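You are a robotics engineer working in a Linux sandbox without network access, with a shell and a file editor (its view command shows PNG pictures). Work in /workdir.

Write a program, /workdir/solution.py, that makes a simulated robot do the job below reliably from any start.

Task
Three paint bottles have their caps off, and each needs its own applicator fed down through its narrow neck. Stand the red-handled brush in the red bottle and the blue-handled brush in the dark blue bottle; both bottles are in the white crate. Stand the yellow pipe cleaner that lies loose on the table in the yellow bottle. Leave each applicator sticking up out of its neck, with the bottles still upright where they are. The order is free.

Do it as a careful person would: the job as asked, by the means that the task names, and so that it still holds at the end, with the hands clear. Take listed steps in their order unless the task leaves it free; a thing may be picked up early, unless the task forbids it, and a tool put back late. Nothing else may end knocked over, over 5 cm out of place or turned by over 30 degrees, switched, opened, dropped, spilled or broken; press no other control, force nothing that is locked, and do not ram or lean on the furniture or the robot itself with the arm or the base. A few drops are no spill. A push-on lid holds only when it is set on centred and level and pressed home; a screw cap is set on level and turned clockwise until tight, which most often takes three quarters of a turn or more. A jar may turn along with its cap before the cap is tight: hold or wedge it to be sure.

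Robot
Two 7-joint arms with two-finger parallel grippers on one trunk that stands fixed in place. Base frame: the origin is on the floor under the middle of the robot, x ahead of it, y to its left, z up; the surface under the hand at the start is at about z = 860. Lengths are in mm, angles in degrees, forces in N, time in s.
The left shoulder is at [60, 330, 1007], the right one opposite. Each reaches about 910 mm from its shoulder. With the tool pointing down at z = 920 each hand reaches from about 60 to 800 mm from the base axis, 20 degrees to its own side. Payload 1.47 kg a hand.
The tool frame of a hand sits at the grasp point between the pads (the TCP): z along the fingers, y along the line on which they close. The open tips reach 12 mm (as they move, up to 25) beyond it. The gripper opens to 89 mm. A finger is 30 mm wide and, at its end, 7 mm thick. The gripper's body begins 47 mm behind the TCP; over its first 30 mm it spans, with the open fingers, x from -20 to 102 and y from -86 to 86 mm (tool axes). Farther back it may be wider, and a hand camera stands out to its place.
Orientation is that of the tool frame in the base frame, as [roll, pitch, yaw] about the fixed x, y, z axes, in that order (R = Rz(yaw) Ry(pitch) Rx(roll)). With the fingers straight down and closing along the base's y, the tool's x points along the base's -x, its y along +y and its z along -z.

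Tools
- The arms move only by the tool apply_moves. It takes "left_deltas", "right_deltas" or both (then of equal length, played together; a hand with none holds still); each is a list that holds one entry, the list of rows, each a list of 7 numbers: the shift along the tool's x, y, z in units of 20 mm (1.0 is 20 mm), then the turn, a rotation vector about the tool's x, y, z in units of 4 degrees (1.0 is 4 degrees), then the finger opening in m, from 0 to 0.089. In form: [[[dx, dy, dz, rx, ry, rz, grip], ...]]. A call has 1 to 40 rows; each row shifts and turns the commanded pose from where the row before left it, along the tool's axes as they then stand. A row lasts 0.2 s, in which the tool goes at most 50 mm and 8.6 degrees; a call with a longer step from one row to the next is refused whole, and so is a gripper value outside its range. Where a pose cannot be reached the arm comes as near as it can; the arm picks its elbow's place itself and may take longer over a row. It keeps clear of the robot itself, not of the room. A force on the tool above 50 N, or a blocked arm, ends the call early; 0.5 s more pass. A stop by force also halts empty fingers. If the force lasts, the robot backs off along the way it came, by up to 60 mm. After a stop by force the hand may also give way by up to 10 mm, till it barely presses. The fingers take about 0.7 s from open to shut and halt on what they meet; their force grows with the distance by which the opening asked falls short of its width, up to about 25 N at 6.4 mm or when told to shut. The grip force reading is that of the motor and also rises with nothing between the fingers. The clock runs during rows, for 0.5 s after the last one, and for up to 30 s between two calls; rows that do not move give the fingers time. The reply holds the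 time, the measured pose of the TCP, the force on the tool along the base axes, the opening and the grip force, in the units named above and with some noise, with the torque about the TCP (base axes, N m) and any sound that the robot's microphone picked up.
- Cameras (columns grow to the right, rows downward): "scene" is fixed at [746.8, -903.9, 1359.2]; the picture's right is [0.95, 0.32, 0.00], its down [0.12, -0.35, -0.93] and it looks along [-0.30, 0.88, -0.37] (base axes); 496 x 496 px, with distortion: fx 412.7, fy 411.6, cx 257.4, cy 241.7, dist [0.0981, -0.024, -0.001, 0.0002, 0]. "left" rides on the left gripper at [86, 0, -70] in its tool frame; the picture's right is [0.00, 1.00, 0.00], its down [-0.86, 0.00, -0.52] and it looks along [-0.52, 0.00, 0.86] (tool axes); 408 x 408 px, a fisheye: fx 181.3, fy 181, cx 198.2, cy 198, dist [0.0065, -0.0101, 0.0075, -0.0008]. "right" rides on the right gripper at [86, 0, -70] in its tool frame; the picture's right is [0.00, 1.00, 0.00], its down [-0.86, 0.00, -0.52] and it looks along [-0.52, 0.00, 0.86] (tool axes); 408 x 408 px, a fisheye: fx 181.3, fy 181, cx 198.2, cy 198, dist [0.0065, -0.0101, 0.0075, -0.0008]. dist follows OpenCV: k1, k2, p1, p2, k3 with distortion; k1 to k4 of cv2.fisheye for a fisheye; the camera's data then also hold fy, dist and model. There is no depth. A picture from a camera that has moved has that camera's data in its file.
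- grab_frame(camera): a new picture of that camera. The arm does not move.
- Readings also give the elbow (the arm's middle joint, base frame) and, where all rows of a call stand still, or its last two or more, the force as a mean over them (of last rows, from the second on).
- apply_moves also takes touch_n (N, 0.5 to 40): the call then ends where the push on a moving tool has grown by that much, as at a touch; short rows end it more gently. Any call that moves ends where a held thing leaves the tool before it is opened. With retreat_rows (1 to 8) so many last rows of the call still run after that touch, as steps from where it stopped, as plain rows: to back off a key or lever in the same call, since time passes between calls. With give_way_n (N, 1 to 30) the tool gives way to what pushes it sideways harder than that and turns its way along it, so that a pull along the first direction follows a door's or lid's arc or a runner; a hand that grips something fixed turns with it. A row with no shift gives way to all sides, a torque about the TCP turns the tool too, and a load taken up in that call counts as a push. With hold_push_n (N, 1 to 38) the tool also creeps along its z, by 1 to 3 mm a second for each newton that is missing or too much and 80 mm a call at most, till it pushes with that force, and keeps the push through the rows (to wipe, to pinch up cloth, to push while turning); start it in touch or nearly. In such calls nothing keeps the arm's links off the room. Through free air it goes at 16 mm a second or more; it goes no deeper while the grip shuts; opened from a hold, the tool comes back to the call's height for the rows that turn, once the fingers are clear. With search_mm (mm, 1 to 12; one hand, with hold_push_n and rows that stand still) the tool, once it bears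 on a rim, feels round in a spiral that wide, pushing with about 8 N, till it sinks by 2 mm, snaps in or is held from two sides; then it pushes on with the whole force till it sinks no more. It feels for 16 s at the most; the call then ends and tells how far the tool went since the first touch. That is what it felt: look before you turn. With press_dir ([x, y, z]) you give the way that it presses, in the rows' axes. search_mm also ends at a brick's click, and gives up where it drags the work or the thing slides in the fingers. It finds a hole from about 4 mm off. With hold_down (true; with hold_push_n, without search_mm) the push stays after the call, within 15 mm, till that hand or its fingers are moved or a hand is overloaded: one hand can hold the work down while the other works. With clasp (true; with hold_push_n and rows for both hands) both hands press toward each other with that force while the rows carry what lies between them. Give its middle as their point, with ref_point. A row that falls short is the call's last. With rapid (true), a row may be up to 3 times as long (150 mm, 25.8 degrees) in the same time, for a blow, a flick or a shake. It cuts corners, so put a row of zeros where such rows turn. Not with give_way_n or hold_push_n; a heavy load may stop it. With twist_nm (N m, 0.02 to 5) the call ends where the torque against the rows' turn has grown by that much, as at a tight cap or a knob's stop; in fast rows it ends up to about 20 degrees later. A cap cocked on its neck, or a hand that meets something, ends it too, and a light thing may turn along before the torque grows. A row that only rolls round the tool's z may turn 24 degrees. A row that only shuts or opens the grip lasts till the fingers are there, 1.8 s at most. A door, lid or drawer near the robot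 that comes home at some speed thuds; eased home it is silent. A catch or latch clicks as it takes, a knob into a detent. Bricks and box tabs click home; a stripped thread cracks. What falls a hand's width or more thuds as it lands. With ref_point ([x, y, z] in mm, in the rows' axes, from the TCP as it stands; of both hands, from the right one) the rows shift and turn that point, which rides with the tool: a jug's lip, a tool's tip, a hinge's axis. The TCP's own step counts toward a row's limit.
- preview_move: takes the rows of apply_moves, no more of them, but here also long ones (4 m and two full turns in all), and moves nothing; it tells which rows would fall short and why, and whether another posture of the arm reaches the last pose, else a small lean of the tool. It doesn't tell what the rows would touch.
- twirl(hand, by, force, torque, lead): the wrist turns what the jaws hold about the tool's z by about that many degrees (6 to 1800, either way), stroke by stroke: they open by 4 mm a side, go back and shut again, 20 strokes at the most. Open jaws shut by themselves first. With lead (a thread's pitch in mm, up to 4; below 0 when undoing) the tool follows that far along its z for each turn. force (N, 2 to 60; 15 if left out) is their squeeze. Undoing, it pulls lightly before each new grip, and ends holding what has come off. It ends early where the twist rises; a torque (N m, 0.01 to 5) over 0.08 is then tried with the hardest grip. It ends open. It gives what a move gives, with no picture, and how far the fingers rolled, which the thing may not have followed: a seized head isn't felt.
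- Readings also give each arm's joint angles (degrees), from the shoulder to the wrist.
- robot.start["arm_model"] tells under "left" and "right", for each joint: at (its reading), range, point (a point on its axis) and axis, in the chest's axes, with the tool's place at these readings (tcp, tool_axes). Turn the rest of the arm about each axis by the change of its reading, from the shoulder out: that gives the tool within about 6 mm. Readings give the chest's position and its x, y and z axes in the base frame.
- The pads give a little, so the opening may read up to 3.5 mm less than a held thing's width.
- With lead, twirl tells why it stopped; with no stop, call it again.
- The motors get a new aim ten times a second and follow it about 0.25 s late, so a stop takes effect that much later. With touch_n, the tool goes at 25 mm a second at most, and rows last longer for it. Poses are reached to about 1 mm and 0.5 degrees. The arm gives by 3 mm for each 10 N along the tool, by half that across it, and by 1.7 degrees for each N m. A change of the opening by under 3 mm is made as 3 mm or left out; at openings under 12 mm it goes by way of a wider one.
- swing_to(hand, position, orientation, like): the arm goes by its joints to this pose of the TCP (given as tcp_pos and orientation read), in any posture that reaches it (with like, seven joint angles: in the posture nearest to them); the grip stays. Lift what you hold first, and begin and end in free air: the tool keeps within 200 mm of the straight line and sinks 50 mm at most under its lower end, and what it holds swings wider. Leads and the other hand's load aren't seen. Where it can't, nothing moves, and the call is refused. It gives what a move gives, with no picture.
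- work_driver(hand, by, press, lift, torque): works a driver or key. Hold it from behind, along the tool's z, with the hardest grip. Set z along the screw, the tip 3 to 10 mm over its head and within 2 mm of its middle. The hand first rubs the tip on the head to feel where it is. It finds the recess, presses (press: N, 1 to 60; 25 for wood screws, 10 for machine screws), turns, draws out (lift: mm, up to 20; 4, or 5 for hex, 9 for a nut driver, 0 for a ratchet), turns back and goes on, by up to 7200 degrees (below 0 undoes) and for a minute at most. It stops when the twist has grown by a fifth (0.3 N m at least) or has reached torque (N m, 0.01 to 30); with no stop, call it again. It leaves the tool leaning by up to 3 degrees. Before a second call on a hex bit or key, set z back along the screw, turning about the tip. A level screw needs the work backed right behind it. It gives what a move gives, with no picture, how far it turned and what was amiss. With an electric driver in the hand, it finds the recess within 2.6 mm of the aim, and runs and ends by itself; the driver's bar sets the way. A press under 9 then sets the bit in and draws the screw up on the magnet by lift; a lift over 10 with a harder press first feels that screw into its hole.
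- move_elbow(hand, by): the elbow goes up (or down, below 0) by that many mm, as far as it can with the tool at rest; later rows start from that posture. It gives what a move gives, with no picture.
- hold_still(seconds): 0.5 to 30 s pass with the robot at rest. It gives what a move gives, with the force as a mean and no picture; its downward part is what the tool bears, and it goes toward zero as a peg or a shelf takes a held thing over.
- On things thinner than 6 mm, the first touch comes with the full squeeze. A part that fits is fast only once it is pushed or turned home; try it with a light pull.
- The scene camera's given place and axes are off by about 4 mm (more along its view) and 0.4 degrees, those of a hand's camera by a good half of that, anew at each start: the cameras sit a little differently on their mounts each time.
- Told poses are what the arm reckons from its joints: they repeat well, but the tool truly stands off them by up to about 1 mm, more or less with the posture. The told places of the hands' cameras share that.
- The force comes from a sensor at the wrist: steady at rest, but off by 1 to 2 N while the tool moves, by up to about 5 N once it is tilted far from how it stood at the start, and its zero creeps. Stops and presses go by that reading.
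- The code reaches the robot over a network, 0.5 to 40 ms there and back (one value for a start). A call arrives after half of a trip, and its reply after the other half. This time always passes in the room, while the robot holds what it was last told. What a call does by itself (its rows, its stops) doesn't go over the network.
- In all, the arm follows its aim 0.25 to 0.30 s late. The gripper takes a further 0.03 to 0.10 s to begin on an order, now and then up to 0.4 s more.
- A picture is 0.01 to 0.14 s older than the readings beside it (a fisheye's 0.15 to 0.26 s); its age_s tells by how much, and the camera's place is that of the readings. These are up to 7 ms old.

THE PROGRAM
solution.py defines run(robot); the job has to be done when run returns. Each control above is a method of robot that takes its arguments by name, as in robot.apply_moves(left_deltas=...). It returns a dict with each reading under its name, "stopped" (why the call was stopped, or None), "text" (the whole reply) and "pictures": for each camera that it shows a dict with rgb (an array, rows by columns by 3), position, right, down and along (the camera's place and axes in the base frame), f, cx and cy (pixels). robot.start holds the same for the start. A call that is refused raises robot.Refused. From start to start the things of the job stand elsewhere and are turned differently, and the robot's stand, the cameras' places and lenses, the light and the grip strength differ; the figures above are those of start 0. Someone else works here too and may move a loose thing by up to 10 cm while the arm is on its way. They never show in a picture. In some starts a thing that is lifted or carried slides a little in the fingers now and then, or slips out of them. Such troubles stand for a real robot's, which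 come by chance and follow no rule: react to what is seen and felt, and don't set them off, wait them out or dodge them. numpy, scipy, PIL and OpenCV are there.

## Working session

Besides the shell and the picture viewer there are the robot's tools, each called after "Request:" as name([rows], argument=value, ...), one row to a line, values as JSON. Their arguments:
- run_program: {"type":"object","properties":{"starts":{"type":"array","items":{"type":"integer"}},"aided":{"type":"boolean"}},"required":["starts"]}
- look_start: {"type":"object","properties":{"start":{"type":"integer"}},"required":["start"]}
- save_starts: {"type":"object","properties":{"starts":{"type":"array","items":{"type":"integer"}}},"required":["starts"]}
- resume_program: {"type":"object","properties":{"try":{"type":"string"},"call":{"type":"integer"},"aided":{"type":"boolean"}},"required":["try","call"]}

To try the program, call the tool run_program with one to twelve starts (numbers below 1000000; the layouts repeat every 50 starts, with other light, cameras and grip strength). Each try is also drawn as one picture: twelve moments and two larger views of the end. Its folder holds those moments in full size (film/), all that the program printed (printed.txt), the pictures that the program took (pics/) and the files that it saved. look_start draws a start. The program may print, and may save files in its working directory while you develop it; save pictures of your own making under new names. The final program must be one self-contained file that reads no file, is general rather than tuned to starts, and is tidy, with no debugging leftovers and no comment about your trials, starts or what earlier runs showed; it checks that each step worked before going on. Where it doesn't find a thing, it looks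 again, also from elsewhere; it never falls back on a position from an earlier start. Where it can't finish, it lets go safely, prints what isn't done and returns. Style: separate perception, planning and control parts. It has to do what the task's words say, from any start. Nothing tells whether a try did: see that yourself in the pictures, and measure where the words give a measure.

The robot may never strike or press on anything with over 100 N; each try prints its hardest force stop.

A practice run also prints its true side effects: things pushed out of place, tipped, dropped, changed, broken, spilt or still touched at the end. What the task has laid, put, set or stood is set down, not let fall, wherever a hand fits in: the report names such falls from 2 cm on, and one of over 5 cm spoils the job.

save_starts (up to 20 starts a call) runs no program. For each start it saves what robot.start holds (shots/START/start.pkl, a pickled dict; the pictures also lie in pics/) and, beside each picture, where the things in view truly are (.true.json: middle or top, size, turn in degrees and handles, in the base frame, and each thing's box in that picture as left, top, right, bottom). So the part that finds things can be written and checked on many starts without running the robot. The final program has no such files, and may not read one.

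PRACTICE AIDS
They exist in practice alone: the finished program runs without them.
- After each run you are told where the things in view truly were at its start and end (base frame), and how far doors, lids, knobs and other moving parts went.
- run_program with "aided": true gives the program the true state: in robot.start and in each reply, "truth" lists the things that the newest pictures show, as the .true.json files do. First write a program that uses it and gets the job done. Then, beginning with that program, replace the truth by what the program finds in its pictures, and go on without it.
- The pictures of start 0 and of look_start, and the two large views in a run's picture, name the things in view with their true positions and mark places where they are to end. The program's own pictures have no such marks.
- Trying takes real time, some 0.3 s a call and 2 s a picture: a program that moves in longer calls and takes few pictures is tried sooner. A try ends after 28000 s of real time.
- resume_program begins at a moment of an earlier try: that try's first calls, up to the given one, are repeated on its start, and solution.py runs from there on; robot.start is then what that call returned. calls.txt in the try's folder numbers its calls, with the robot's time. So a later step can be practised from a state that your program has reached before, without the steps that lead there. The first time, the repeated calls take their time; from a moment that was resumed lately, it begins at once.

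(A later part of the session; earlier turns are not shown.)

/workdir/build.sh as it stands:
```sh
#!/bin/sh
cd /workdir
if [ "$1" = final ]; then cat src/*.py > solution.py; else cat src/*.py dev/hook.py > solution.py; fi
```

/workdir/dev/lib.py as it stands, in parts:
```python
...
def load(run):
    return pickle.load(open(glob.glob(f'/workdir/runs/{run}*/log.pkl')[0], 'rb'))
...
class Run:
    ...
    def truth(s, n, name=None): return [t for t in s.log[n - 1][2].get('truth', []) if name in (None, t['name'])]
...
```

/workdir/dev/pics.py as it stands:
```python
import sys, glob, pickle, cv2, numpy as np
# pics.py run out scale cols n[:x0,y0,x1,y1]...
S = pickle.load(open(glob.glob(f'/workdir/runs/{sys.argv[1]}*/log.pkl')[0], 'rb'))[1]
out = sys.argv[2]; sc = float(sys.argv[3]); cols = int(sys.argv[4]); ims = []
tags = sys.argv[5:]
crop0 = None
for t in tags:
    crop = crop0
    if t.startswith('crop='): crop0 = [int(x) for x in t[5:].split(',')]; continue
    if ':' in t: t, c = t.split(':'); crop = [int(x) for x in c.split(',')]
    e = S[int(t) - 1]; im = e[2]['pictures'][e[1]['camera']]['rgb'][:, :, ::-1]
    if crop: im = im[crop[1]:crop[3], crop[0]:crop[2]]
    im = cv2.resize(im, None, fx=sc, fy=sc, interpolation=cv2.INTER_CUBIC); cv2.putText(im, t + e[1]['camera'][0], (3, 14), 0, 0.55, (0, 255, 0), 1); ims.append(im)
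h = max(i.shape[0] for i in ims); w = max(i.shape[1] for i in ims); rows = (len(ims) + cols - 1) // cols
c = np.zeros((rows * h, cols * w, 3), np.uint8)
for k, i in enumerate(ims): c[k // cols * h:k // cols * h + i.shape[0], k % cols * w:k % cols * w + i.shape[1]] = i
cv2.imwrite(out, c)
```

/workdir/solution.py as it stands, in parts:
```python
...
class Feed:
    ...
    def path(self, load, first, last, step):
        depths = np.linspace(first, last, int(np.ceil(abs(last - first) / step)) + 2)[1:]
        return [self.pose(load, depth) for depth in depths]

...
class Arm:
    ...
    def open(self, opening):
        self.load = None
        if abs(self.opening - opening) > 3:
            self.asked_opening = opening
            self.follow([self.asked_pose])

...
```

View /workdir/v/a.png

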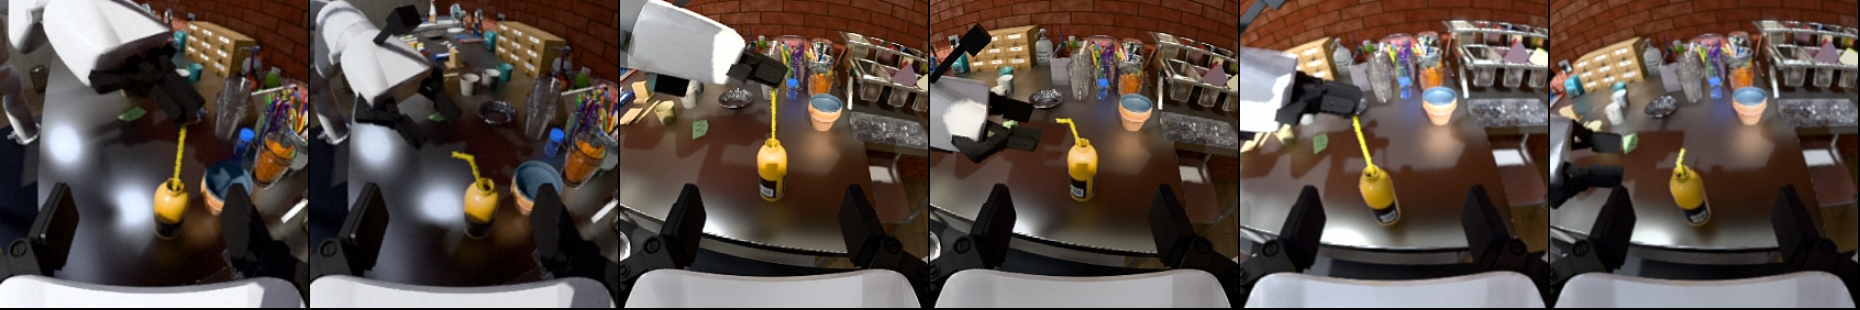

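```bash
cd /workdir && cat > dev/p.sh <<'EOF'
#!/bin/sh
# p.sh run from to
sed 's/persist\/<lambda>\/stand\///; s/travel\/reach\/swing/~/; s/ stopped in row/ STOP/' /workdir/runs/$1/printed.txt | sed -n "$2,$3p" | cut -c1-${4:-150}
EOF
chmod +x dev/p.sh; dev/p.sh 012_start0 126 212; echo; dev/p.sh 012_start4 152 182
```

```text
  #126 pic left measure_neck/look
  #127 211s swing pick_up/park/~/swing l [451.8, 184.6, 1148.5] q [19, -28, 0, 121, 1, 64, -4] F [0.8, 0.5, -0.9] w 88.9 
  #128 213s swing pick_up/park/~/swing l [330.7, 469.7, 1199.7] q [-27, -39, 0, 116, 1, 88, -8] F [0.2, -0.4, -0.3] w 88.9 
  #129 215s swing pick_up/reach/swing r [205.1, -272.0, 1084.2] q [21, -63, 0, 141, 0, 101, 21] F [-0.1, -0.5, 0.1] w 88.9 
  #130 pic right pick_up/pinch/look
  #131 217s apply pick_up/pinch/open r [204.9, -272.0, 1084.2] q [21, -63, 0, 141, 0, 101, 21] F [-0.2, -0.5, 0.0] w 24.1 
  #132 224s apply pick_up/pinch/feel r [204.6, -272.6, 914.1] q [21, -75, 0, 173, 0, 82, 21] F [-0.4, -0.2, 0.1] w 24.1 
  #133 pic right pick_up/pinch/look
  #134 226s apply pick_up/pinch/line r [204.7, -273.6, 898.1] q [21, -75, 0, 176, 0, 79, 21] F [-0.4, -0.1, 0.0] w 24.1 
  #135 228s apply pick_up/pinch/feel r [204.8, -273.6, 885.4] q [21, -75, 0, 178, 0, 77, 21] F [-0.3, -0.5, 0.4] w 24.1 STOP 9 (right hand): the force
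  #136 229s apply pick_up/pinch/grip r [204.8, -273.6, 885.3] q [21, -75, 0, 178, 0, 77, 21] F [-0.1, -0.3, 0.0] w 2.8 
  #137 231s apply pick_up/pinch/line r [204.4, -274.7, 1085.5] q [20, -63, 0, 141, 0, 102, 21] F [-0.4, -0.5, -0.6] w 2.8 
  #138 233s swing hand_over/offer/~ r [248.9, -80.5, 1179.4] q [18, -38, -1, 128, 48, 95, 47] F [0.6, -0.9, -3.1] w 2.8 
  #139 235s swing hand_over/offer/~ r [429.2, -23.2, 1169.2] q [13, -17, -1, 136, 97, 76, 60] F [3.5, -0.3, -5.9] w 2.8 
  #140 238s swing hand_over/offer/~ l [322.9, 48.0, 1179.8] q [47, -57, 0, 156, 4, 18, -15] F [1.1, 2.7, -3.6] w 88.9 
  #141 pic left hand_over/offer/measure_load/look
  #142 239s apply hand_over/offer/measure_load/line r [427.8, -49.3, 1168.8] q [12, -19, -4, 137, 94, 79, 61] F [3.2, 0.1, -6.1] w 2.8 
  #143 pic left hand_over/offer/measure_load/look
  #144 242s swing hand_over/offer/lay_down/park/~ l [330.4, 470.3, 1200.0] q [-27, -40, -1, 116, 1, 88, -8] F [0.5, -0.4, -0.2] w 88.9 
  #145 244s swing hand_over/offer/lay_down/~ r [428.3, -49.1, 1228.0] q [12, -21, -3, 131, 92, 78, 69] F [3.1, -0.1, -6.0] w 2.8 
  #146 246s swing hand_over/offer/lay_down/~ r [320.5, 6.0, 1150.7] q [29, -13, -1, 112, 46, 88, 60] F [0.8, -0.6, -2.5] w 2.8 
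  #147 247s swing hand_over/offer/lay_down/~ r [345.1, 0.5, 1155.4] q [45, -5, 3, 92, 0, 93, 49] F [-0.5, -0.1, -0.4] w 2.8 
  #148 248s swing hand_over/offer/lay_down/~ r [345.1, 0.0, 1095.7] q [44, -8, 4, 104, 0, 83, 48] F [-0.5, -0.3, -0.1] w 2.8 
  #149 257s apply hand_over/offer/lay_down/feel r [344.5, 0.2, 906.0] q [43, -2, 5, 129, 0, 52, 49] F [-0.3, -0.5, -0.3] w 2.8 
  #150 259s apply hand_over/offer/lay_down/feel r [344.8, -0.1, 898.0] q [43, -1, 5, 130, 0, 51, 49] F [-0.5, -0.3, 0.4] w 2.8 STOP 7 (right hand): th
  #151 260s apply hand_over/offer/lay_down/open r [344.8, -0.1, 898.0] q [43, -1, 5, 130, 0, 51, 49] F [-0.5, -0.3, -0.1] w 30.1 
  #152 262s apply hand_over/offer/lay_down/line r [344.7, -0.2, 1085.1] q [42, -8, 6, 106, 1, 81, 48] F [-0.4, -0.5, 0.0] w 30.1 
Setback: the pipe cleaner sits too far along in the right hand to be handed over.
  #153 264s swing locate/search_table/survey/reach/swing l [319.4, 291.6, 1110.2] q [6, -54, 0, 139, 3, 80, -14] F [0.6, 0.3, -0.4] w 88.9 
  #154 pic left locate/search_table/survey/look
  #155 265s apply locate/search_table/survey/open r [345.1, 0.1, 1085.0] q [42, -8, 6, 106, 1, 81, 48] F [-0.4, -0.5, 0.0] w 88.5 
  #156 267s swing locate/search_table/survey/reach/swing r [318.8, -191.8, 1110.9] q [29, -48, 0, 136, -2, 76, 10] F [0.0, -0.4, -0.6] w 88.5 
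  #157 pic right locate/search_table/survey/look
  #158 269s swing locate/search_table/survey/reach/swing l [388.1, 233.0, 1109.9] q [15, -38, 0, 131, 1, 72, -4] F [0.7, 0.4, -0.6] w 88.9 
  #159 pic left locate/search_table/survey/look
  #160 271s swing locate/search_table/survey/reach/swing r [388.7, -133.1, 1110.7] q [32, -30, 0, 125, -3, 69, 13] F [0.3, -0.5, -0.5] w 88.5 
  #161 pic right locate/search_table/survey/look
  #162 273s swing locate/search_table/survey/reach/swing l [319.2, 172.1, 1109.8] q [32, -45, 1, 135, -2, 76, 13] F [0.6, 0.3, -0.5] w 88.9 
  #163 pic left locate/search_table/survey/look
  #164 274s swing locate/search_table/survey/reach/swing r [318.3, -72.7, 1110.3] q [46, -32, 1, 127, -6, 72, 29] F [0.2, -0.4, -0.6] w 88.5 
  #165 pic right locate/search_table/survey/look
  #166 276s swing locate/search_table/survey/reach/swing l [459.6, 232.5, 1110.1] q [12, -24, 0, 121, 2, 68, -7] F [0.3, 0.4, -0.5] w 88.9 
  #167 pic left locate/search_table/survey/look
  #168 278s swing locate/search_table/survey/reach/swing r [458.5, -131.9, 1110.6] q [26, -18, 0, 116, -1, 66, 7] F [0.1, -0.6, -0.7] w 88.5 
  #169 pic right locate/search_table/survey/look
  #170 286s swing pick_up/park/~ l [330.1, 469.9, 1200.5] q [-28, -40, 0, 116, 1, 88, -8] F [0.2, -0.1, -0.1] w 88.9 
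  #171 287s swing pick_up/reach/swing r [382.3, -6.8, 1085.8] q [40, -4, 4, 102, 0, 82, 40] F [-0.4, -0.1, 0.1] w 88.5 
  #172 pic right pick_up/pinch/look
  #173 290s apply pick_up/pinch/open r [383.3, -7.5, 1084.9] q [40, -4, 4, 102, 0, 81, 40] F [-0.1, -0.2, -0.4] w 24.5 
  #174 297s apply pick_up/pinch/feel r [383.4, -7.3, 914.8] q [39, 1, 5, 124, 0, 54, 41] F [-0.3, -0.3, -0.4] w 24.5 
  #175 pic right pick_up/pinch/look
  #176 298s apply pick_up/pinch/line r [383.3, -7.8, 899.0] q [39, 2, 5, 126, 0, 51, 40] F [-0.4, -0.3, -0.1] w 24.5 
  #177 301s apply pick_up/pinch/feel r [383.3, -8.1, 885.4] q [39, 3, 5, 127, 0, 49, 40] F [-0.3, -0.4, 0.3] w 24.5 STOP 10 (right hand): the force on
  #178 302s apply pick_up/pinch/grip r [383.2, -8.2, 885.3] q [39, 3, 5, 127, 0, 49, 40] F [-0.3, -0.4, -0.1] w 2.8 
  #179 304s apply pick_up/pinch/line r [383.6, -8.3, 1084.4] q [37, -4, 6, 102, 0, 82, 39] F [-0.3, -0.3, -0.7] w 2.8 
  #180 306s swing hand_over/offer/~ r [383.2, -8.7, 1144.2] q [37, -2, 7, 90, 0, 91, 39] F [-0.3, -0.1, -0.4] w 2.8 
  #181 307s swing hand_over/offer/~ r [353.3, -0.5, 1130.9] q [27, 0, -2, 99, 42, 99, 55] F [0.0, -0.6, -2.3] w 2.8 
  #182 309s swing hand_over/offer/~ r [439.5, -21.0, 1229.3] q [17, 1, -10, 107, 85, 104, 69] F [2.5, 0.2, -5.7] w 2.8 
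  #183 310s swing hand_over/offer/~ r [439.2, -21.0, 1168.9] q [17, 4, -10, 113, 83, 103, 61] F [2.5, 0.0, -5.6] w 2.8 
  #184 314s swing hand_over/offer/~ l [316.5, 59.2, 1213.9] q [79, -24, 2, 119, -59, 98, 99] F [0.4, -0.4, -0.7] w 88.9 
  #185 316s swing hand_over/offer/~ l [316.6, -61.0, 1214.1] q [77, 0, 7, 96, -59, 101, 101] F [0.4, -0.6, -0.6] w 88.9 
  #186 pic left hand_over/offer/measure_load/look
  #187 317s apply hand_over/offer/measure_load/line r [449.1, -45.3, 1169.1] q [15, 6, -11, 111, 82, 107, 61] F [2.6, 0.3, -5.5] w 2.8 
  #188 pic left hand_over/offer/measure_load/look
  #189 319s apply hand_over/open l [316.5, -60.6, 1213.9] q [77, 0, 7, 96, -59, 101, 101] F [0.4, -0.5, -0.6] w 35.7 
  #190 321s swing hand_over/face_offer/~ l [382.0, 21.7, 1289.0] q [43, -39, 1, 128, -10, 32, 13] F [0.9, 2.2, -3.1] w 35.7 
  #191 pic left hand_over/face_offer/look
  #192 324s swing hand_over/face_offer/~ l [412.6, 45.1, 1290.8] q [25, -32, 0, 118, 46, 52, -58] F [0.4, 3.2, -3.5] w 35.7 
  #193 pic left hand_over/face_offer/look
  #194 325s apply hand_over/line l [422.1, 21.1, 1274.8] q [26, -29, 1, 119, 48, 48, -59] F [0.6, 3.6, -3.5] w 35.7 
  #195 326s apply hand_over/line l [435.9, -11.1, 1254.8] q [28, -24, 4, 119, 50, 42, -60] F [0.3, 3.5, -3.6] w 35.7 
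  #196 327s apply hand_over/grip l [434.9, -11.7, 1254.6] q [28, -24, 4, 119, 50, 42, -60] F [-1.7, 2.5, -3.7] w 2.4 
  #197 329s apply hand_over/open r [449.2, -44.8, 1169.1] q [15, 6, -11, 111, 82, 107, 61] F [2.3, 0.1, -5.5] w 36.0 
  #198 330s apply hand_over/line r [482.9, -128.0, 1168.9] q [7, 13, -16, 102, 79, 118, 61] F [2.6, 0.2, -5.5] w 36.0 
  #199 332s swing feed/aim/park/~ r [329.9, -470.2, 1200.4] q [-27, -40, 0, 116, 1, 88, -8] F [0.3, 0.0, -0.2] w 36.0 
  #200 333s apply feed/aim/open r [330.0, -470.1, 1200.3] q [-27, -39, 0, 116, 1, 88, -8] F [0.3, 0.2, -0.1] w 88.9 
  #201 336s swing feed/aim/~ l [244.9, -145.6, 1212.2] q [68, -28, 0, 134, 1, 13, 0] F [0.5, 3.6, -3.6] w 2.8 
  #202 340s swing feed/aim/watch_feed/~ r [245.1, -525.1, 1260.3] q [-28, -40, -11, 104, -2, 101, -18] F [0.0, -0.2, 0.0] w 88.9 
  #203 342s swing feed/aim/watch_feed/~ r [108.7, -298.2, 1154.9] q [56, -55, 10, 126, -12, 133, 68] F [0.0, 1.1, 0.5] w 88.9 
  #204 345s swing feed/aim/watch_feed/~ r [45.2, -289.6, 1187.8] q [136, -37, 26, 130, -25, 151, 150] F [3.2, 1.4, -2.8] w 88.9 
  #205 346s swing feed/aim/watch_feed/~ r [129.0, -234.8, 1127.6] q [138, -48, 11, 150, -38, 140, 145] F [2.8, 1.1, -2.6] w 88.9 
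  #206 pic right feed/aim/measure_load/look
  #207 347s apply feed/aim/measure_load/line l [254.7, -169.8, 1212.0] q [67, -22, 0, 130, 1, 12, -1] F [0.2, 3.7, -3.8] w 2.8 
  #208 pic right feed/aim/measure_load/look
Setback: the yellow bottle is no longer to be seen where it was.
  #209 350s swing measure_neck/park/~ l [480.0, 176.0, 1260.0] q [18, -28, 0, 111, 1, 59, -5] F [1.1, 1.0, -1.2] w 2.8 
  #210 351s swing measure_neck/park/~ l [330.1, 470.2, 1199.4] q [-27, -39, 0, 116, 1, 88, -8] F [0.4, -0.3, -0.3] w 2.8 

  #152 247s swing hand_over/face_offer/~ l [344.7, 59.9, 1223.6] q [74, -22, 5, 124, -71, 96, 100] F [-0.7, -0.1, -1.2] w 35.7 
  #153 250s swing hand_over/face_offer/~ l [362.7, 165.1, 1109.0] q [37, -21, -2, 113, -8, 92, -1] F [-0.4, 0.4, 0.2] w 35.7 
  #154 253s swing hand_over/face_offer/~ l [444.8, 172.8, 1296.2] q [4, -12, -12, 95, 58, 101, -89] F [0.9, -0.2, -1.7] w 35.7 
  #155 254s swing hand_over/face_offer/~ l [445.0, 53.3, 1296.1] q [11, -12, -1, 97, 59, 85, -82] F [0.8, -0.4, -1.9] w 35.7 
  #156 pic left hand_over/face_offer/look
  #157 255s apply hand_over/line l [443.6, 26.9, 1281.0] q [12, -12, 1, 100, 59, 81, -82] F [1.0, -0.1, -1.6] w 35.7 
  #158 256s apply hand_over/line l [442.1, -8.6, 1260.6] q [14, -11, 4, 102, 60, 75, -82] F [0.9, -0.2, -1.8] w 35.7 
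  #159 257s apply hand_over/grip l [442.6, -7.6, 1260.5] q [14, -11, 4, 102, 60, 74, -83] F [2.7, 0.4, -1.6] w 3.8 
  #160 258s apply hand_over/open r [451.0, -39.1, 1169.1] q [9, 11, -4, 105, 80, 111, 62] F [0.5, 0.2, 0.5] w 36.0 
  #161 260s apply hand_over/line r [492.7, -118.7, 1167.9] q [2, 19, -8, 94, 78, 121, 62] F [0.6, 0.2, 0.7] w 36.0 
  #162 262s swing feed/aim/park/~ r [329.8, -469.9, 1199.8] q [-27, -40, 0, 116, 1, 88, -8] F [0.3, 0.2, 0.5] w 36.0 
  #163 263s apply feed/aim/open r [329.8, -470.0, 1199.9] q [-27, -40, 0, 116, 1, 88, -8] F [0.4, 0.2, 0.6] w 88.9 
  #164 265s swing feed/aim/~ l [460.2, 38.5, 1251.8] q [25, -21, 2, 110, 27, 54, -37] F [0.0, -0.2, -1.4] w 4.9 
  #165 267s swing feed/aim/~ l [432.3, 38.3, 1210.8] q [37, -36, 0, 139, 1, 16, -1] F [0.1, -0.3, -1.6] w 4.9 
  #166 270s swing feed/aim/watch_feed/~ r [380.9, -84.9, 1116.6] q [30, -47, -1, 155, 62, 30, -75] F [0.4, 0.1, 0.8] w 88.9 
  #167 pic right feed/aim/measure_load/look
  #168 272s apply feed/aim/measure_load/line l [453.1, 22.4, 1211.4] q [37, -30, 0, 135, 1, 14, -1] F [0.0, -0.3, -1.8] w 6.3 
  #169 pic right feed/aim/measure_load/look
  #170 273s apply feed/aim/line l [453.6, 21.0, 1227.0] q [37, -30, 0, 133, 1, 16, -1] F [0.0, -0.4, -1.9] w 6.6 
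  #171 275s swing feed/lay_down/park/~ r [329.2, -471.1, 1199.7] q [-30, -40, 0, 116, 2, 88, -9] F [0.0, -0.1, 0.6] w 88.9 
  #172 277s swing feed/lay_down/~ l [454.6, 21.3, 1286.2] q [37, -29, 0, 123, 1, 25, -1] F [-0.1, -0.4, -1.6] w 6.6 
  #173 278s swing feed/lay_down/~ l [410.9, -52.1, 1184.2] q [44, -3, 5, 91, -5, 75, -17] F [-0.1, 0.3, -0.2] w 6.6 
  #174 280s swing feed/lay_down/~ l [329.7, -35.6, 1148.5] q [62, 23, 0, 55, -16, 126, -34] F [-1.0, 1.0, -0.2] w 6.6 
  #175 281s swing feed/lay_down/~ l [330.0, -35.3, 1089.5] q [60, 18, 1, 73, -14, 114, -31] F [-0.9, 0.5, 0.5] w 6.6 
  #176 290s apply feed/lay_down/feel l [330.0, -34.8, 899.7] q [58, 21, 2, 100, -14, 84, -24] F [-1.0, 0.8, 0.6] w 7.3 
  #177 292s apply feed/lay_down/feel l [330.2, -35.0, 888.6] q [58, 21, 2, 101, -14, 83, -23] F [-1.0, 0.7, 0.8] w 7.3 STOP 8 (left hand): the force o
  #178 293s apply feed/lay_down/open l [330.2, -34.9, 888.7] q [58, 21, 2, 101, -14, 83, -23] F [-0.8, 0.5, 1.1] w 30.1 
  #179 295s apply feed/lay_down/line l [330.6, -34.8, 1084.7] q [58, 18, 4, 74, -15, 113, -30] F [-0.8, 1.0, 0.3] w 30.1 
Setback: the pipe cleaner sits badly in the left hand.
  #180 296s apply locate/search_table/survey/open l [330.4, -34.7, 1085.0] q [58, 18, 4, 74, -15, 113, -30] F [-1.0, 0.7, 0.7] w 88.9 
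  #181 298s swing locate/search_table/survey/reach/swing l [318.6, 292.1, 1109.9] q [6, -54, 0, 139, 3, 80, -14] F [-0.4, -0.1, -0.1] w 88.9 
```

```bash
cd /workdir && python dev/pics.py 012_start0 v/a.png 1.2 4 130 133 141 143 206 208 && python dev/pics.py 012_start4 v/b.png 1.2 4 $(grep " pic " runs/012_start4/printed.txt | awk '{sub("#","",$1); if ($1>130 && $1<170) print $1}')
```

```text
(no output)
```

View /workdir/v/a.png

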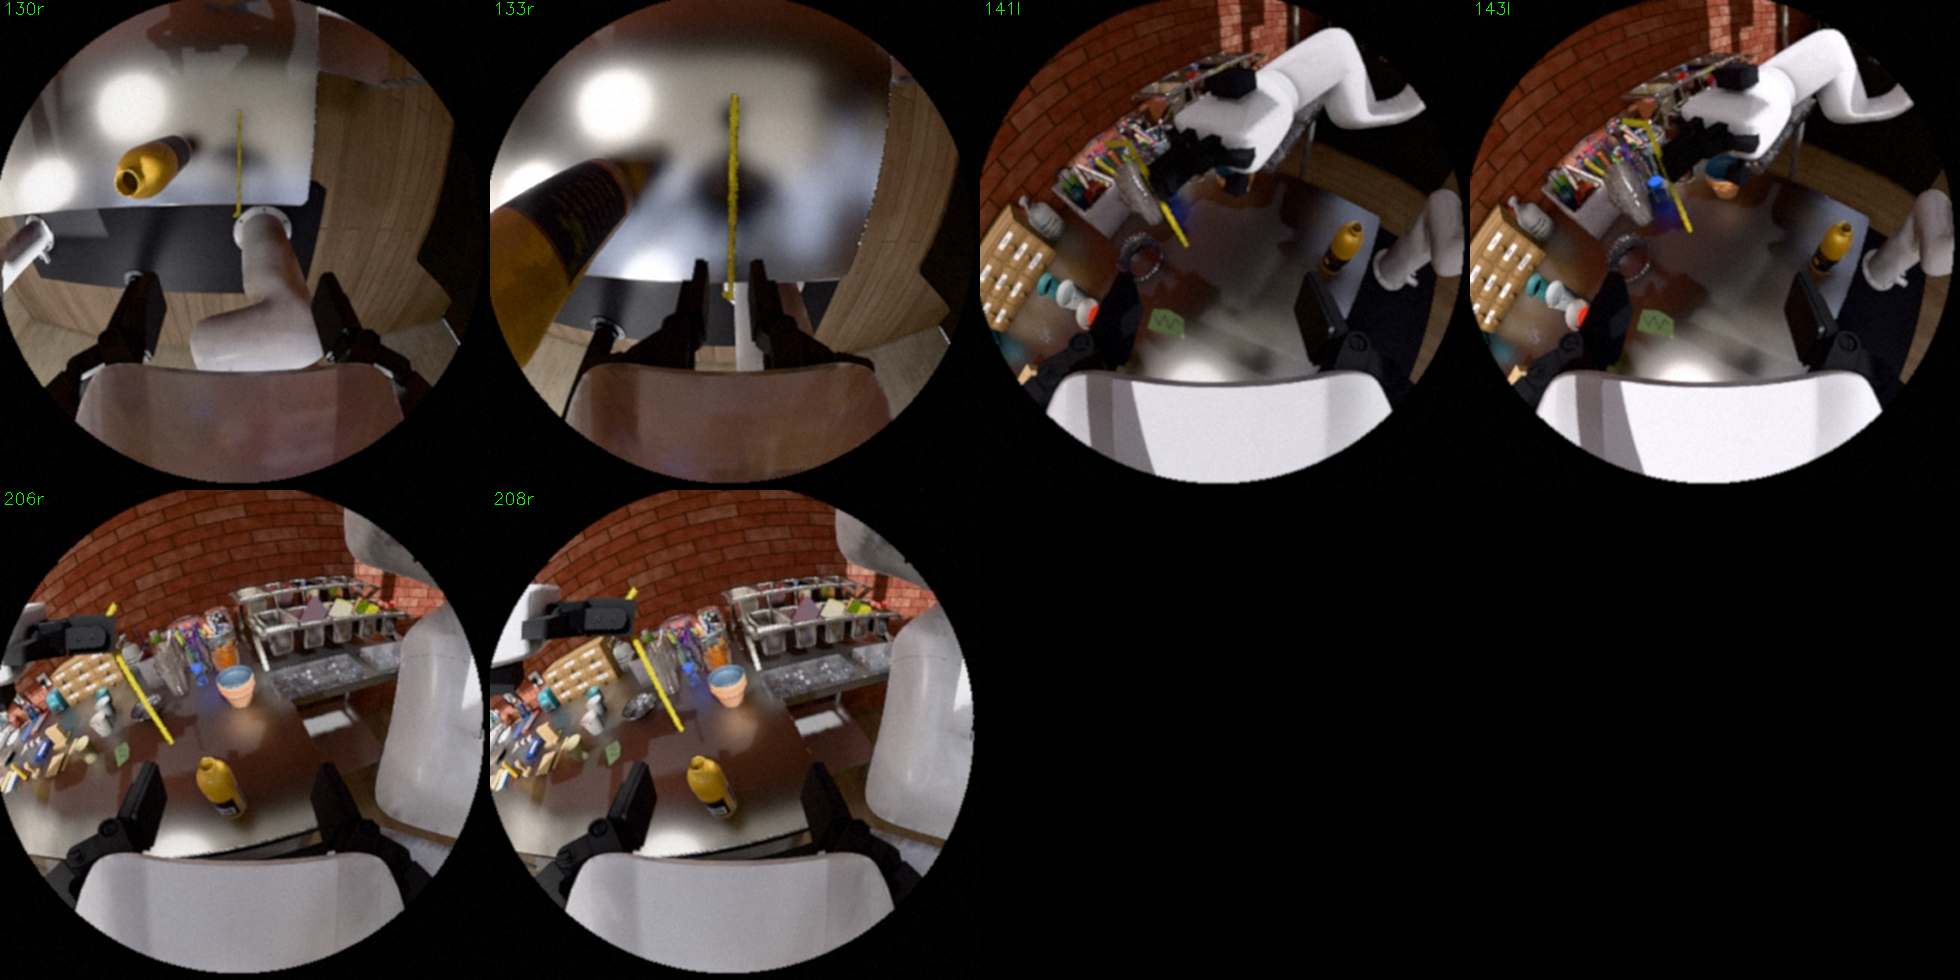

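View /workdir/v/b.png

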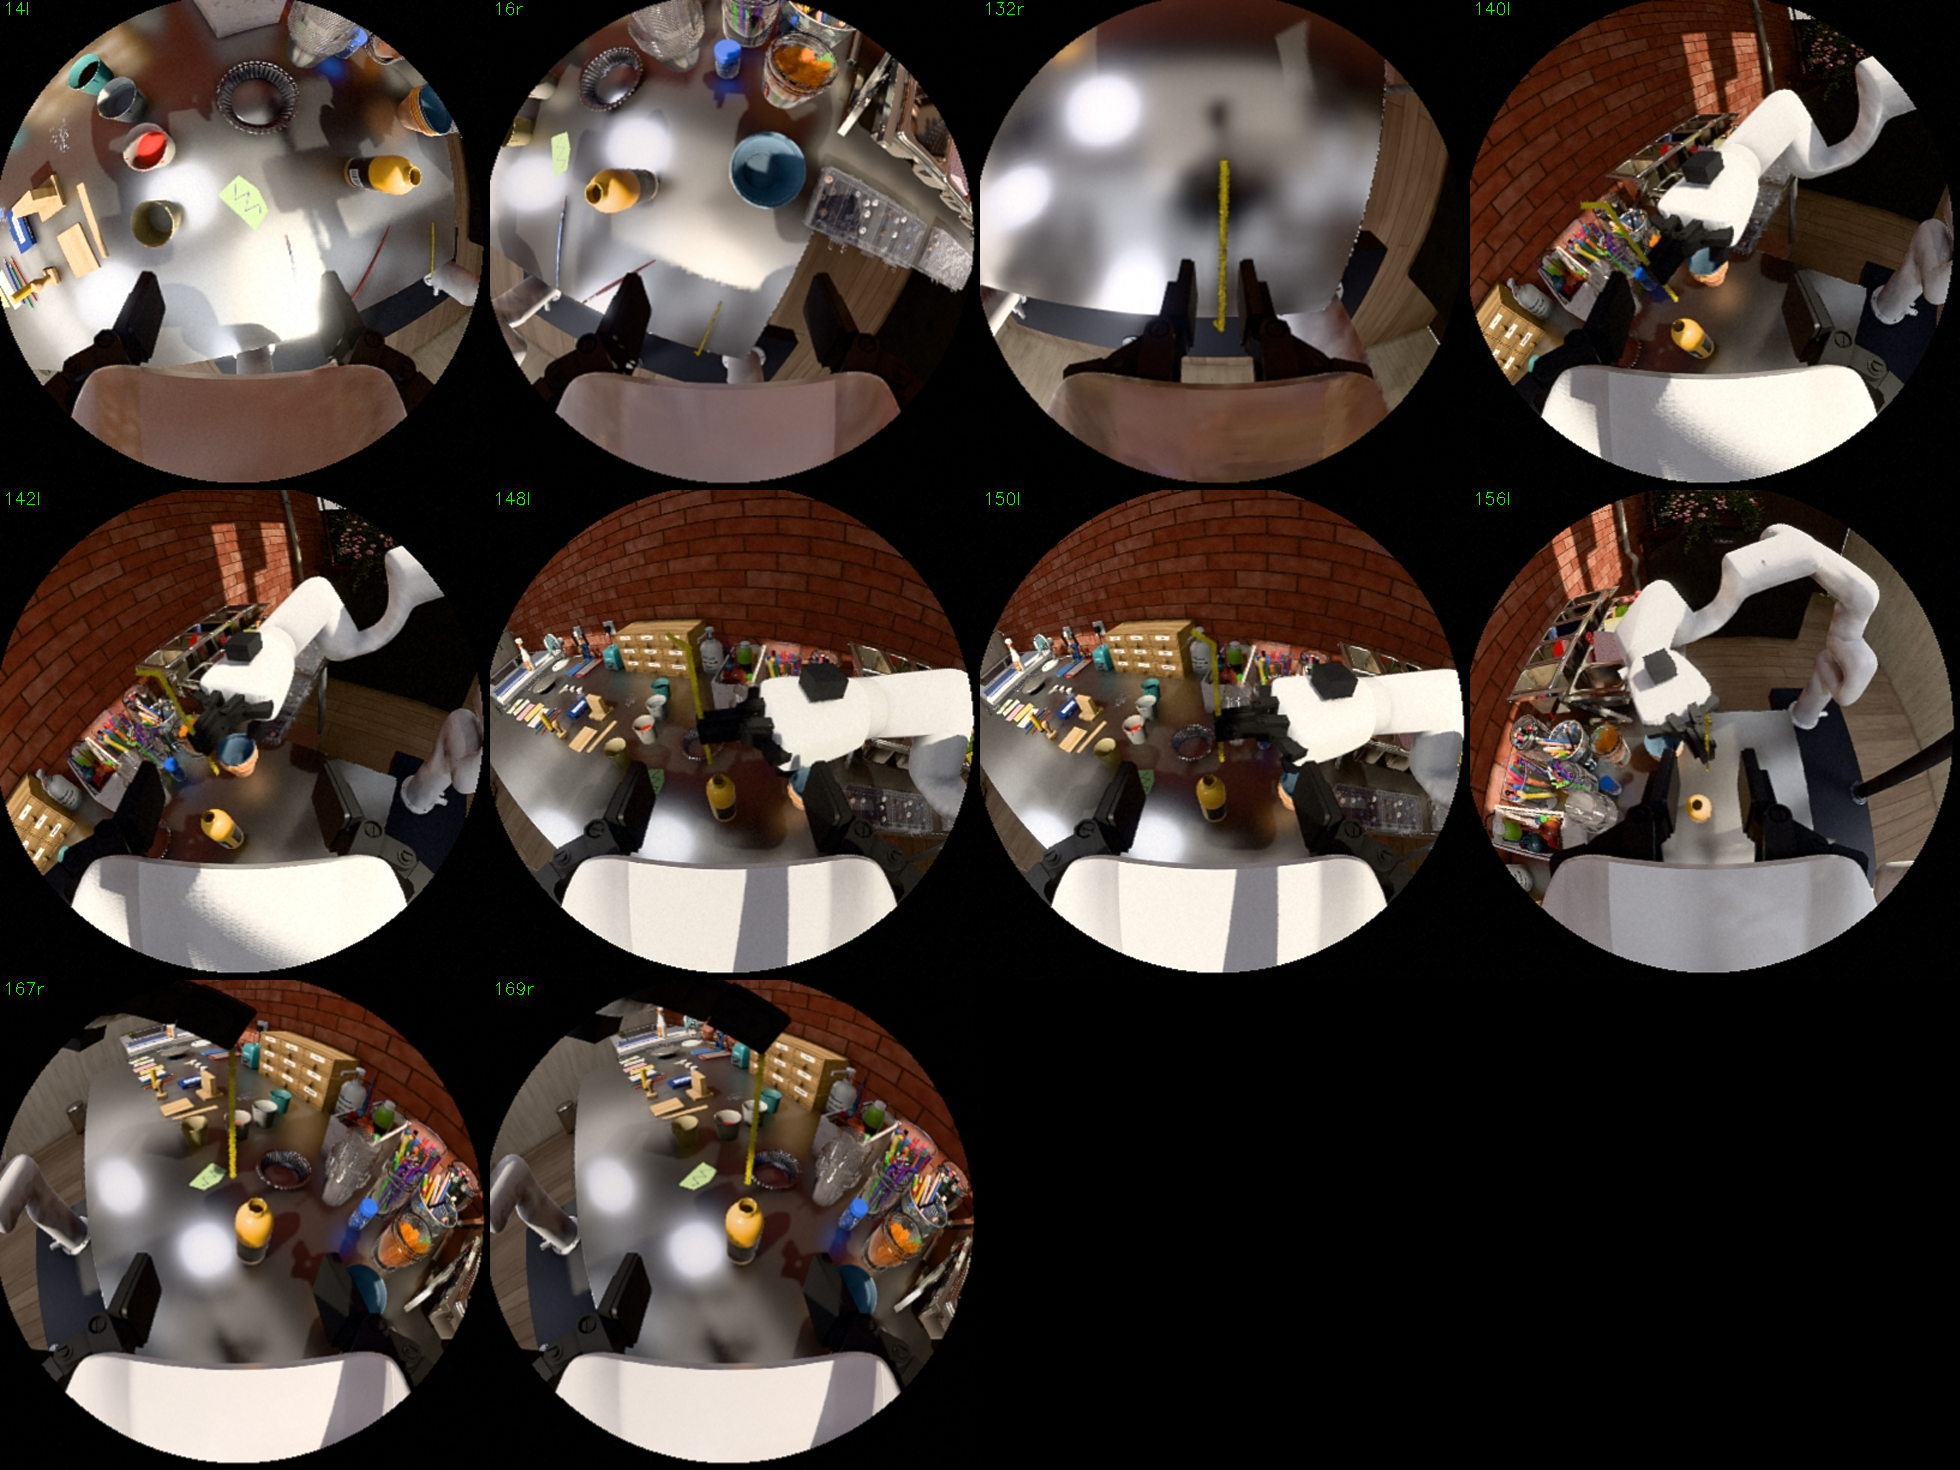

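```bash
cd /workdir && ls runs/012_start0 runs/012_start0/pics | head -20; du -sh runs; df -h . | tail -1
cat > dev/hook.py <<'EOF'

# ---- development recorder
import pickle as _pickle, time as _time, traceback as _tb
_seen = []; _notes = []; _depth = [0]; _rec = [None]
def _freeze(x):
    if isinstance(x, View): return ('@view', [n for n, e in enumerate(_rec[0].log, 1) if e[0] == 'grab_frame' and e[2]['pictures'][e[1]['camera']]['rgb'] is x.rgb][0])
    if isinstance(x, Kind): return ('@kind', x.name)
    if isinstance(x, Stick): return ('@stick', x.kind.name, x.tip, x.axis, x.bend)
    if isinstance(x, Match): return ('@match', x.score, _freeze(x.stick))
    if isinstance(x, (list, tuple)): return [_freeze(y) for y in x]
    return x
def _spy(f):
    def g(*a):
        _depth[0] += 1
        try: r = f(*a)
        finally: _depth[0] -= 1
        if not _depth[0]: _seen.append((f.__name__, len(_rec[0].log), _freeze(a), _freeze(r), [fr.name for fr in _tb.extract_stack()[:-1] if fr.filename.endswith('solution.py')]))
        return r
    return g
for _n in 'find_lying confirm_lying find_held right_way_round fit_hook find_neck confirm_neck is_in_place is_standing find_clutter'.split():
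    if _n in globals(): globals()[_n] = _spy(globals()[_n])
_print = print
def print(*a):
    if a and str(a[0]).startswith(('Setback', 'Not done', 'Done')): _notes.append(f'#{len(_rec[0].log)} {a[0]}')
    _print(*a)
class _Rec:
    def __init__(s, robot):
        s._r = robot; s.start = robot.start; s.Refused = robot.Refused; s.log = []; s.truth = robot.start.get('truth')
    def __getattr__(s, name):
        f = getattr(s._r, name)
        def call(**k):
            who = [fr.name for fr in _tb.extract_stack()[:-1] if fr.filename.endswith('solution.py')]
            try: r = f(**k)
            except s.Refused as e:
                s.log.append((name, k, str(e), who)); print(f'  #{len(s.log)} refused', name, e); raise
            s.log.append((name, k, r, who))
            if 'truth' in r: s.truth = r['truth']
            if name in ('apply_moves', 'swing_to'):
                for h in ('left', 'right'):
                    if k.get('hand') == h or h + '_deltas' in k:
                        extra = [l for l in r['text'].split('\n') if 'sound' in l or 'heard' in l]
                        print(f"  #{len(s.log)} {r['time']:.0f}s {name[:5]} {'/'.join(w for w in who[2:] if w not in ('follow',))} {h[0]}", r[h + '_tcp_pos'], 'q', [int(x) for x in r[h + '_joint angles']], 'F', r[h + '_ft_force'], 'w', r[h + '_opening'], (r['stopped'] or '')[:90], *extra)
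            elif name == 'grab_frame':
                print(f"  #{len(s.log)} pic {k['camera']} {'/'.join(who[2:])}")
            return r
        return call
_run = run
def run(robot):
    rec = _rec[0] = _Rec(robot); t = _time.process_time()
    try: _run(rec)
    finally:
        _pickle.dump((robot.start, rec.log), open('log.pkl', 'wb')); _pickle.dump(_seen, open('seen.pkl', 'wb'))
        _print('.' * 2600); _print('\n'.join(_notes)); _print('cpu', round(_time.process_time() - t, 1))
EOF
cat > dev/replay.py <<'EOF'
"""Feeds a try's logged replies to solution.py again, to get its seen.pkl."""
import sys, os, pickle, shutil, io, contextlib; sys.path.insert(0,'/workdir')
import solution
class Replay:
    class Refused(Exception): pass
    def __init__(s, d): s.start, s.log = pickle.load(open(d + '/log.pkl', 'rb')); s.i = 0
    def __getattr__(s, name):
        def call(**k):
            e = s.log[s.i]; s.i += 1; assert e[0] == name, (s.i, e[0], name)
            if isinstance(e[2], str): raise s.Refused(e[2])
            return e[2]
        return call
d = os.path.abspath(sys.argv[1]); w = '/tmp/rp_' + os.path.basename(d); os.makedirs(w, exist_ok=True); os.chdir(w)
with contextlib.redirect_stdout(io.StringIO()): solution.run(Replay(d))
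shutil.copy('seen.pkl', d); shutil.rmtree(w); print(d, solution._notes)
EOF
./build.sh; ls -d runs/012_* | xargs -P2 -n1 python dev/replay.py
```

```text
runs/012_start0:
calls.txt
film
film.png
log.pkl
pics
printed.txt
solution.py

runs/012_start0/pics:
000_left.json
000_left.png
000_right.json
000_right.png
000_scene.json
000_scene.png
002_left.json
002_left.png
005_right.json
005_right.png
541M	runs
/dev/vda        252G  2.1G   80G   3% /
/workdir/runs/012_start1 ['#174 Done: all three applicators stand in their bottles.']
/workdir/runs/012_start0 ['#152 Setback: the pipe cleaner sits too far along in the right hand to be handed over.', '#208 Setback: the yellow bottle is no longer to be seen where it was.', '#240 Done: all three applicators stand in their bottles.']
/workdir/runs/012_start3 ['#171 Done: all three applicators stand in their bottles.']
/workdir/runs/012_start4 ['#179 Setback: the pipe cleaner sits badly in the left hand.', '#239 Done: all three applicators stand in their bottles.']
/workdir/runs/012_start5 ['#171 Done: all three applicators stand in their bottles.']
/workdir/runs/012_start6 ['#201 Done: all three applicators stand in their bottles.']
```

```bash
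cd /workdir && python - <<'EOF'
import sys; sys.path.insert(0,'/workdir/dev')
from lib import *
R=Run('012_start4')
for n in (1,132,140,156,167):
    print(n,[t for t in R.truth(n) if t['name'] in ('art brush','pipe cleaner','paint bottle','paint red','paint blue','paint yellow')])
S=pickle.load(open('runs/012_start4/seen.pkl','rb'))
for s in S: print(s[0],s[1],'/'.join(s[4][5:]))
EOF
```

```text
1 [{'name': 'art brush', 'centre': [260.0, 33.0, 865.0], 'size': [225.0, 9.0, 10.0], 'yaw': 139.0, 'tilt': 0, 'foot_top_z': [860.0, 870.0]}, {'name': 'paint red', 'top': [800.0, 87.0, 871.0], 'size': [34.0, 34.0], 'yaw': 180.0}, {'name': 'art brush', 'centre': [289.0, 174.0, 865.0], 'size': [225.0, 9.0, 10.0], 'yaw': -4.0, 'tilt': 0, 'foot_top_z': [860.0, 870.0]}, {'name': 'paint blue', 'top': [848.0, 124.0, 871.0], 'size': [34.0, 34.0], 'yaw': 180.0}, {'name': 'pipe cleaner', 'centre': [226.0, -172.0, 855.0], 'size': [10.0, 24.0, 167.0], 'yaw': 90.0, 'tilt': 90, 'foot_top_z': [842.0, 867.0]}, {'name': 'paint yellow', 'top': [463.0, 13.0, 864.0], 'size': [34.0, 34.0], 'yaw': 98.0}, {'name': 'paint bottle', 'centre': [463.0, 13.0, 933.0], 'size': [52.0, 52.0, 146.0], 'yaw': 98.0, 'tilt': 0, 'foot_top_z': [860.0, 1006.0]}]
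132 [{'name': 'art brush', 'centre': [797.0, 88.0, 983.0], 'size': [225.0, 9.0, 10.0], 'yaw': -9.0, 'tilt': 89, 'foot_top_z': [871.0, 1096.0]}, {'name': 'paint red', 'top': [800.0, 87.0, 871.0], 'size': [34.0, 34.0], 'yaw': 180.0}, {'name': 'art brush', 'centre': [847.0, 123.0, 983.0], 'size': [225.0, 9.0, 10.0], 'yaw': 3.0, 'tilt': 88, 'foot_top_z': [870.0, 1095.0]}, {'name': 'paint blue', 'top': [848.0, 124.0, 871.0], 'size': [34.0, 34.0], 'yaw': 180.0}, {'name': 'pipe cleaner', 'centre': [226.0, -172.0, 855.0], 'size': [10.0, 24.0, 167.0], 'yaw': 90.0, 'tilt': 90, 'foot_top_z': [842.0, 867.0]}, {'name': 'paint yellow', 'top': [463.0, 13.0, 864.0], 'size': [34.0, 34.0], 'yaw': 98.0}, {'name': 'paint bottle', 'centre': [463.0, 13.0, 933.0], 'size': [52.0, 52.0, 146.0], 'yaw': 98.0, 'tilt': 0, 'foot_top_z': [860.0, 1006.0]}]
140 [{'name': 'art brush', 'centre': [797.0, 88.0, 983.0], 'size': [225.0, 9.0, 10.0], 'yaw': -9.0, 'tilt': 89, 'foot_top_z': [871.0, 1096.0]}, {'name': 'art brush', 'centre': [847.0, 123.0, 983.0], 'size': [225.0, 9.0, 10.0], 'yaw': 3.0, 'tilt': 88, 'foot_top_z': [870.0, 1095.0]}, {'name': 'paint blue', 'top': [848.0, 124.0, 871.0], 'size': [34.0, 34.0], 'yaw': 180.0}, {'name': 'pipe cleaner', 'centre': [436.0, 5.0, 1188.0], 'size': [10.0, 24.0, 167.0], 'yaw': -19.0, 'tilt': 1, 'foot_top_z': [1104.0, 1272.0]}, {'name': 'paint yellow', 'top': [463.0, 13.0, 864.0], 'size': [34.0, 34.0], 'yaw': 98.0}, {'name': 'paint bottle', 'centre': [463.0, 13.0, 933.0], 'size': [52.0, 52.0, 146.0], 'yaw': 98.0, 'tilt': 0, 'foot_top_z': [860.0, 1006.0]}]
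156 [{'name': 'art brush', 'centre': [797.0, 88.0, 983.0], 'size': [225.0, 9.0, 10.0], 'yaw': -9.0, 'tilt': 89, 'foot_top_z': [871.0, 1096.0]}, {'name': 'paint red', 'top': [800.0, 87.0, 871.0], 'size': [34.0, 34.0], 'yaw': 180.0}, {'name': 'art brush', 'centre': [847.0, 123.0, 983.0], 'size': [225.0, 9.0, 10.0], 'yaw': 3.0, 'tilt': 88, 'foot_top_z': [870.0, 1095.0]}, {'name': 'paint blue', 'top': [848.0, 124.0, 871.0], 'size': [34.0, 34.0], 'yaw': 180.0}, {'name': 'pipe cleaner', 'centre': [444.0, -14.0, 1189.0], 'size': [10.0, 24.0, 167.0], 'yaw': 3.0, 'tilt': 0, 'foot_top_z': [1105.0, 1273.0]}, {'name': 'paint yellow', 'top': [463.0, 13.0, 864.0], 'size': [34.0, 34.0], 'yaw': 98.0}, {'name': 'paint bottle', 'centre': [463.0, 13.0, 933.0], 'size': [52.0, 52.0, 146.0], 'yaw': 98.0, 'tilt': 0, 'foot_top_z': [860.0, 1006.0]}]
167 [{'name': 'art brush', 'centre': [797.0, 88.0, 983.0], 'size': [225.0, 9.0, 10.0], 'yaw': -9.0, 'tilt': 89, 'foot_top_z': [871.0, 1096.0]}, {'name': 'paint red', 'top': [800.0, 87.0, 871.0], 'size': [34.0, 34.0], 'yaw': 180.0}, {'name': 'art brush', 'centre': [847.0, 123.0, 983.0], 'size': [225.0, 9.0, 10.0], 'yaw': 3.0, 'tilt': 88, 'foot_top_z': [870.0, 1095.0]}, {'name': 'paint blue', 'top': [848.0, 124.0, 871.0], 'size': [34.0, 34.0], 'yaw': 180.0}, {'name': 'pipe cleaner', 'centre': [435.0, 35.0, 1139.0], 'size': [10.0, 24.0, 167.0], 'yaw': 60.0, 'tilt': 3, 'foot_top_z': [1054.0, 1223.0]}, {'name': 'paint yellow', 'top': [463.0, 13.0, 864.0], 'size': [34.0, 34.0], 'yaw': 98.0}, {'name': 'paint bottle', 'centre': [463.0, 13.0, 933.0], 'size': [52.0, 52.0, 146.0], 'yaw': 98.0, 'tilt': 0, 'foot_top_z': [860.0, 1006.0]}]
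find_lying 16 locate/search_table
find_lying 16 locate/search_table
find_lying 16 locate/search_table
find_neck 16 locate/search_table
find_clutter 16 locate/search_table
find_clutter 16 locate/search_table
find_neck 23 measure_neck/search_crate
find_neck 23 measure_neck/search_crate
confirm_neck 29 measure_neck
find_lying 33 pick_up/pinch
confirm_lying 36 pick_up/pinch
find_held 46 hand_over/offer/measure_load
right_way_round 46 hand_over/offer
find_held 61 feed/aim/measure_load
is_in_place 61 feed/aim
find_held 65 feed/enter
is_standing 70 feed
confirm_neck 79 measure_neck
find_lying 82 pick_up/pinch
confirm_lying 85 pick_up/pinch
find_held 95 hand_over/offer/measure_load
right_way_round 95 hand_over/offer
find_held 109 feed/aim/measure_load
is_in_place 109 feed/aim
find_held 113 feed/enter
is_standing 118 feed
confirm_neck 126 measure_neck
find_lying 129 pick_up/pinch
confirm_lying 132 pick_up/pinch
find_held 142 hand_over/offer/measure_load
right_way_round 142 hand_over/offer
find_held 150 hand_over/offer/measure_load
right_way_round 150 hand_over/offer
fit_hook 156 hand_over/face_offer
find_held 169 feed/aim/measure_load
is_in_place 169 feed/aim
find_lying 196 locate/search_table
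find_neck 196 locate/search_table
find_clutter 196 locate/search_table
find_clutter 196 locate/search_table
find_lying 199 pick_up/pinch
confirm_lying 202 pick_up/pinch
find_held 211 hand_over/offer/measure_load
right_way_round 211 hand_over/offer
fit_hook 214 hand_over/face_offer
fit_hook 216 hand_over/face_offer
find_held 229 feed/aim/measure_load
is_in_place 229 feed/aim
find_held 233 feed/enter
is_standing 237 feed
```

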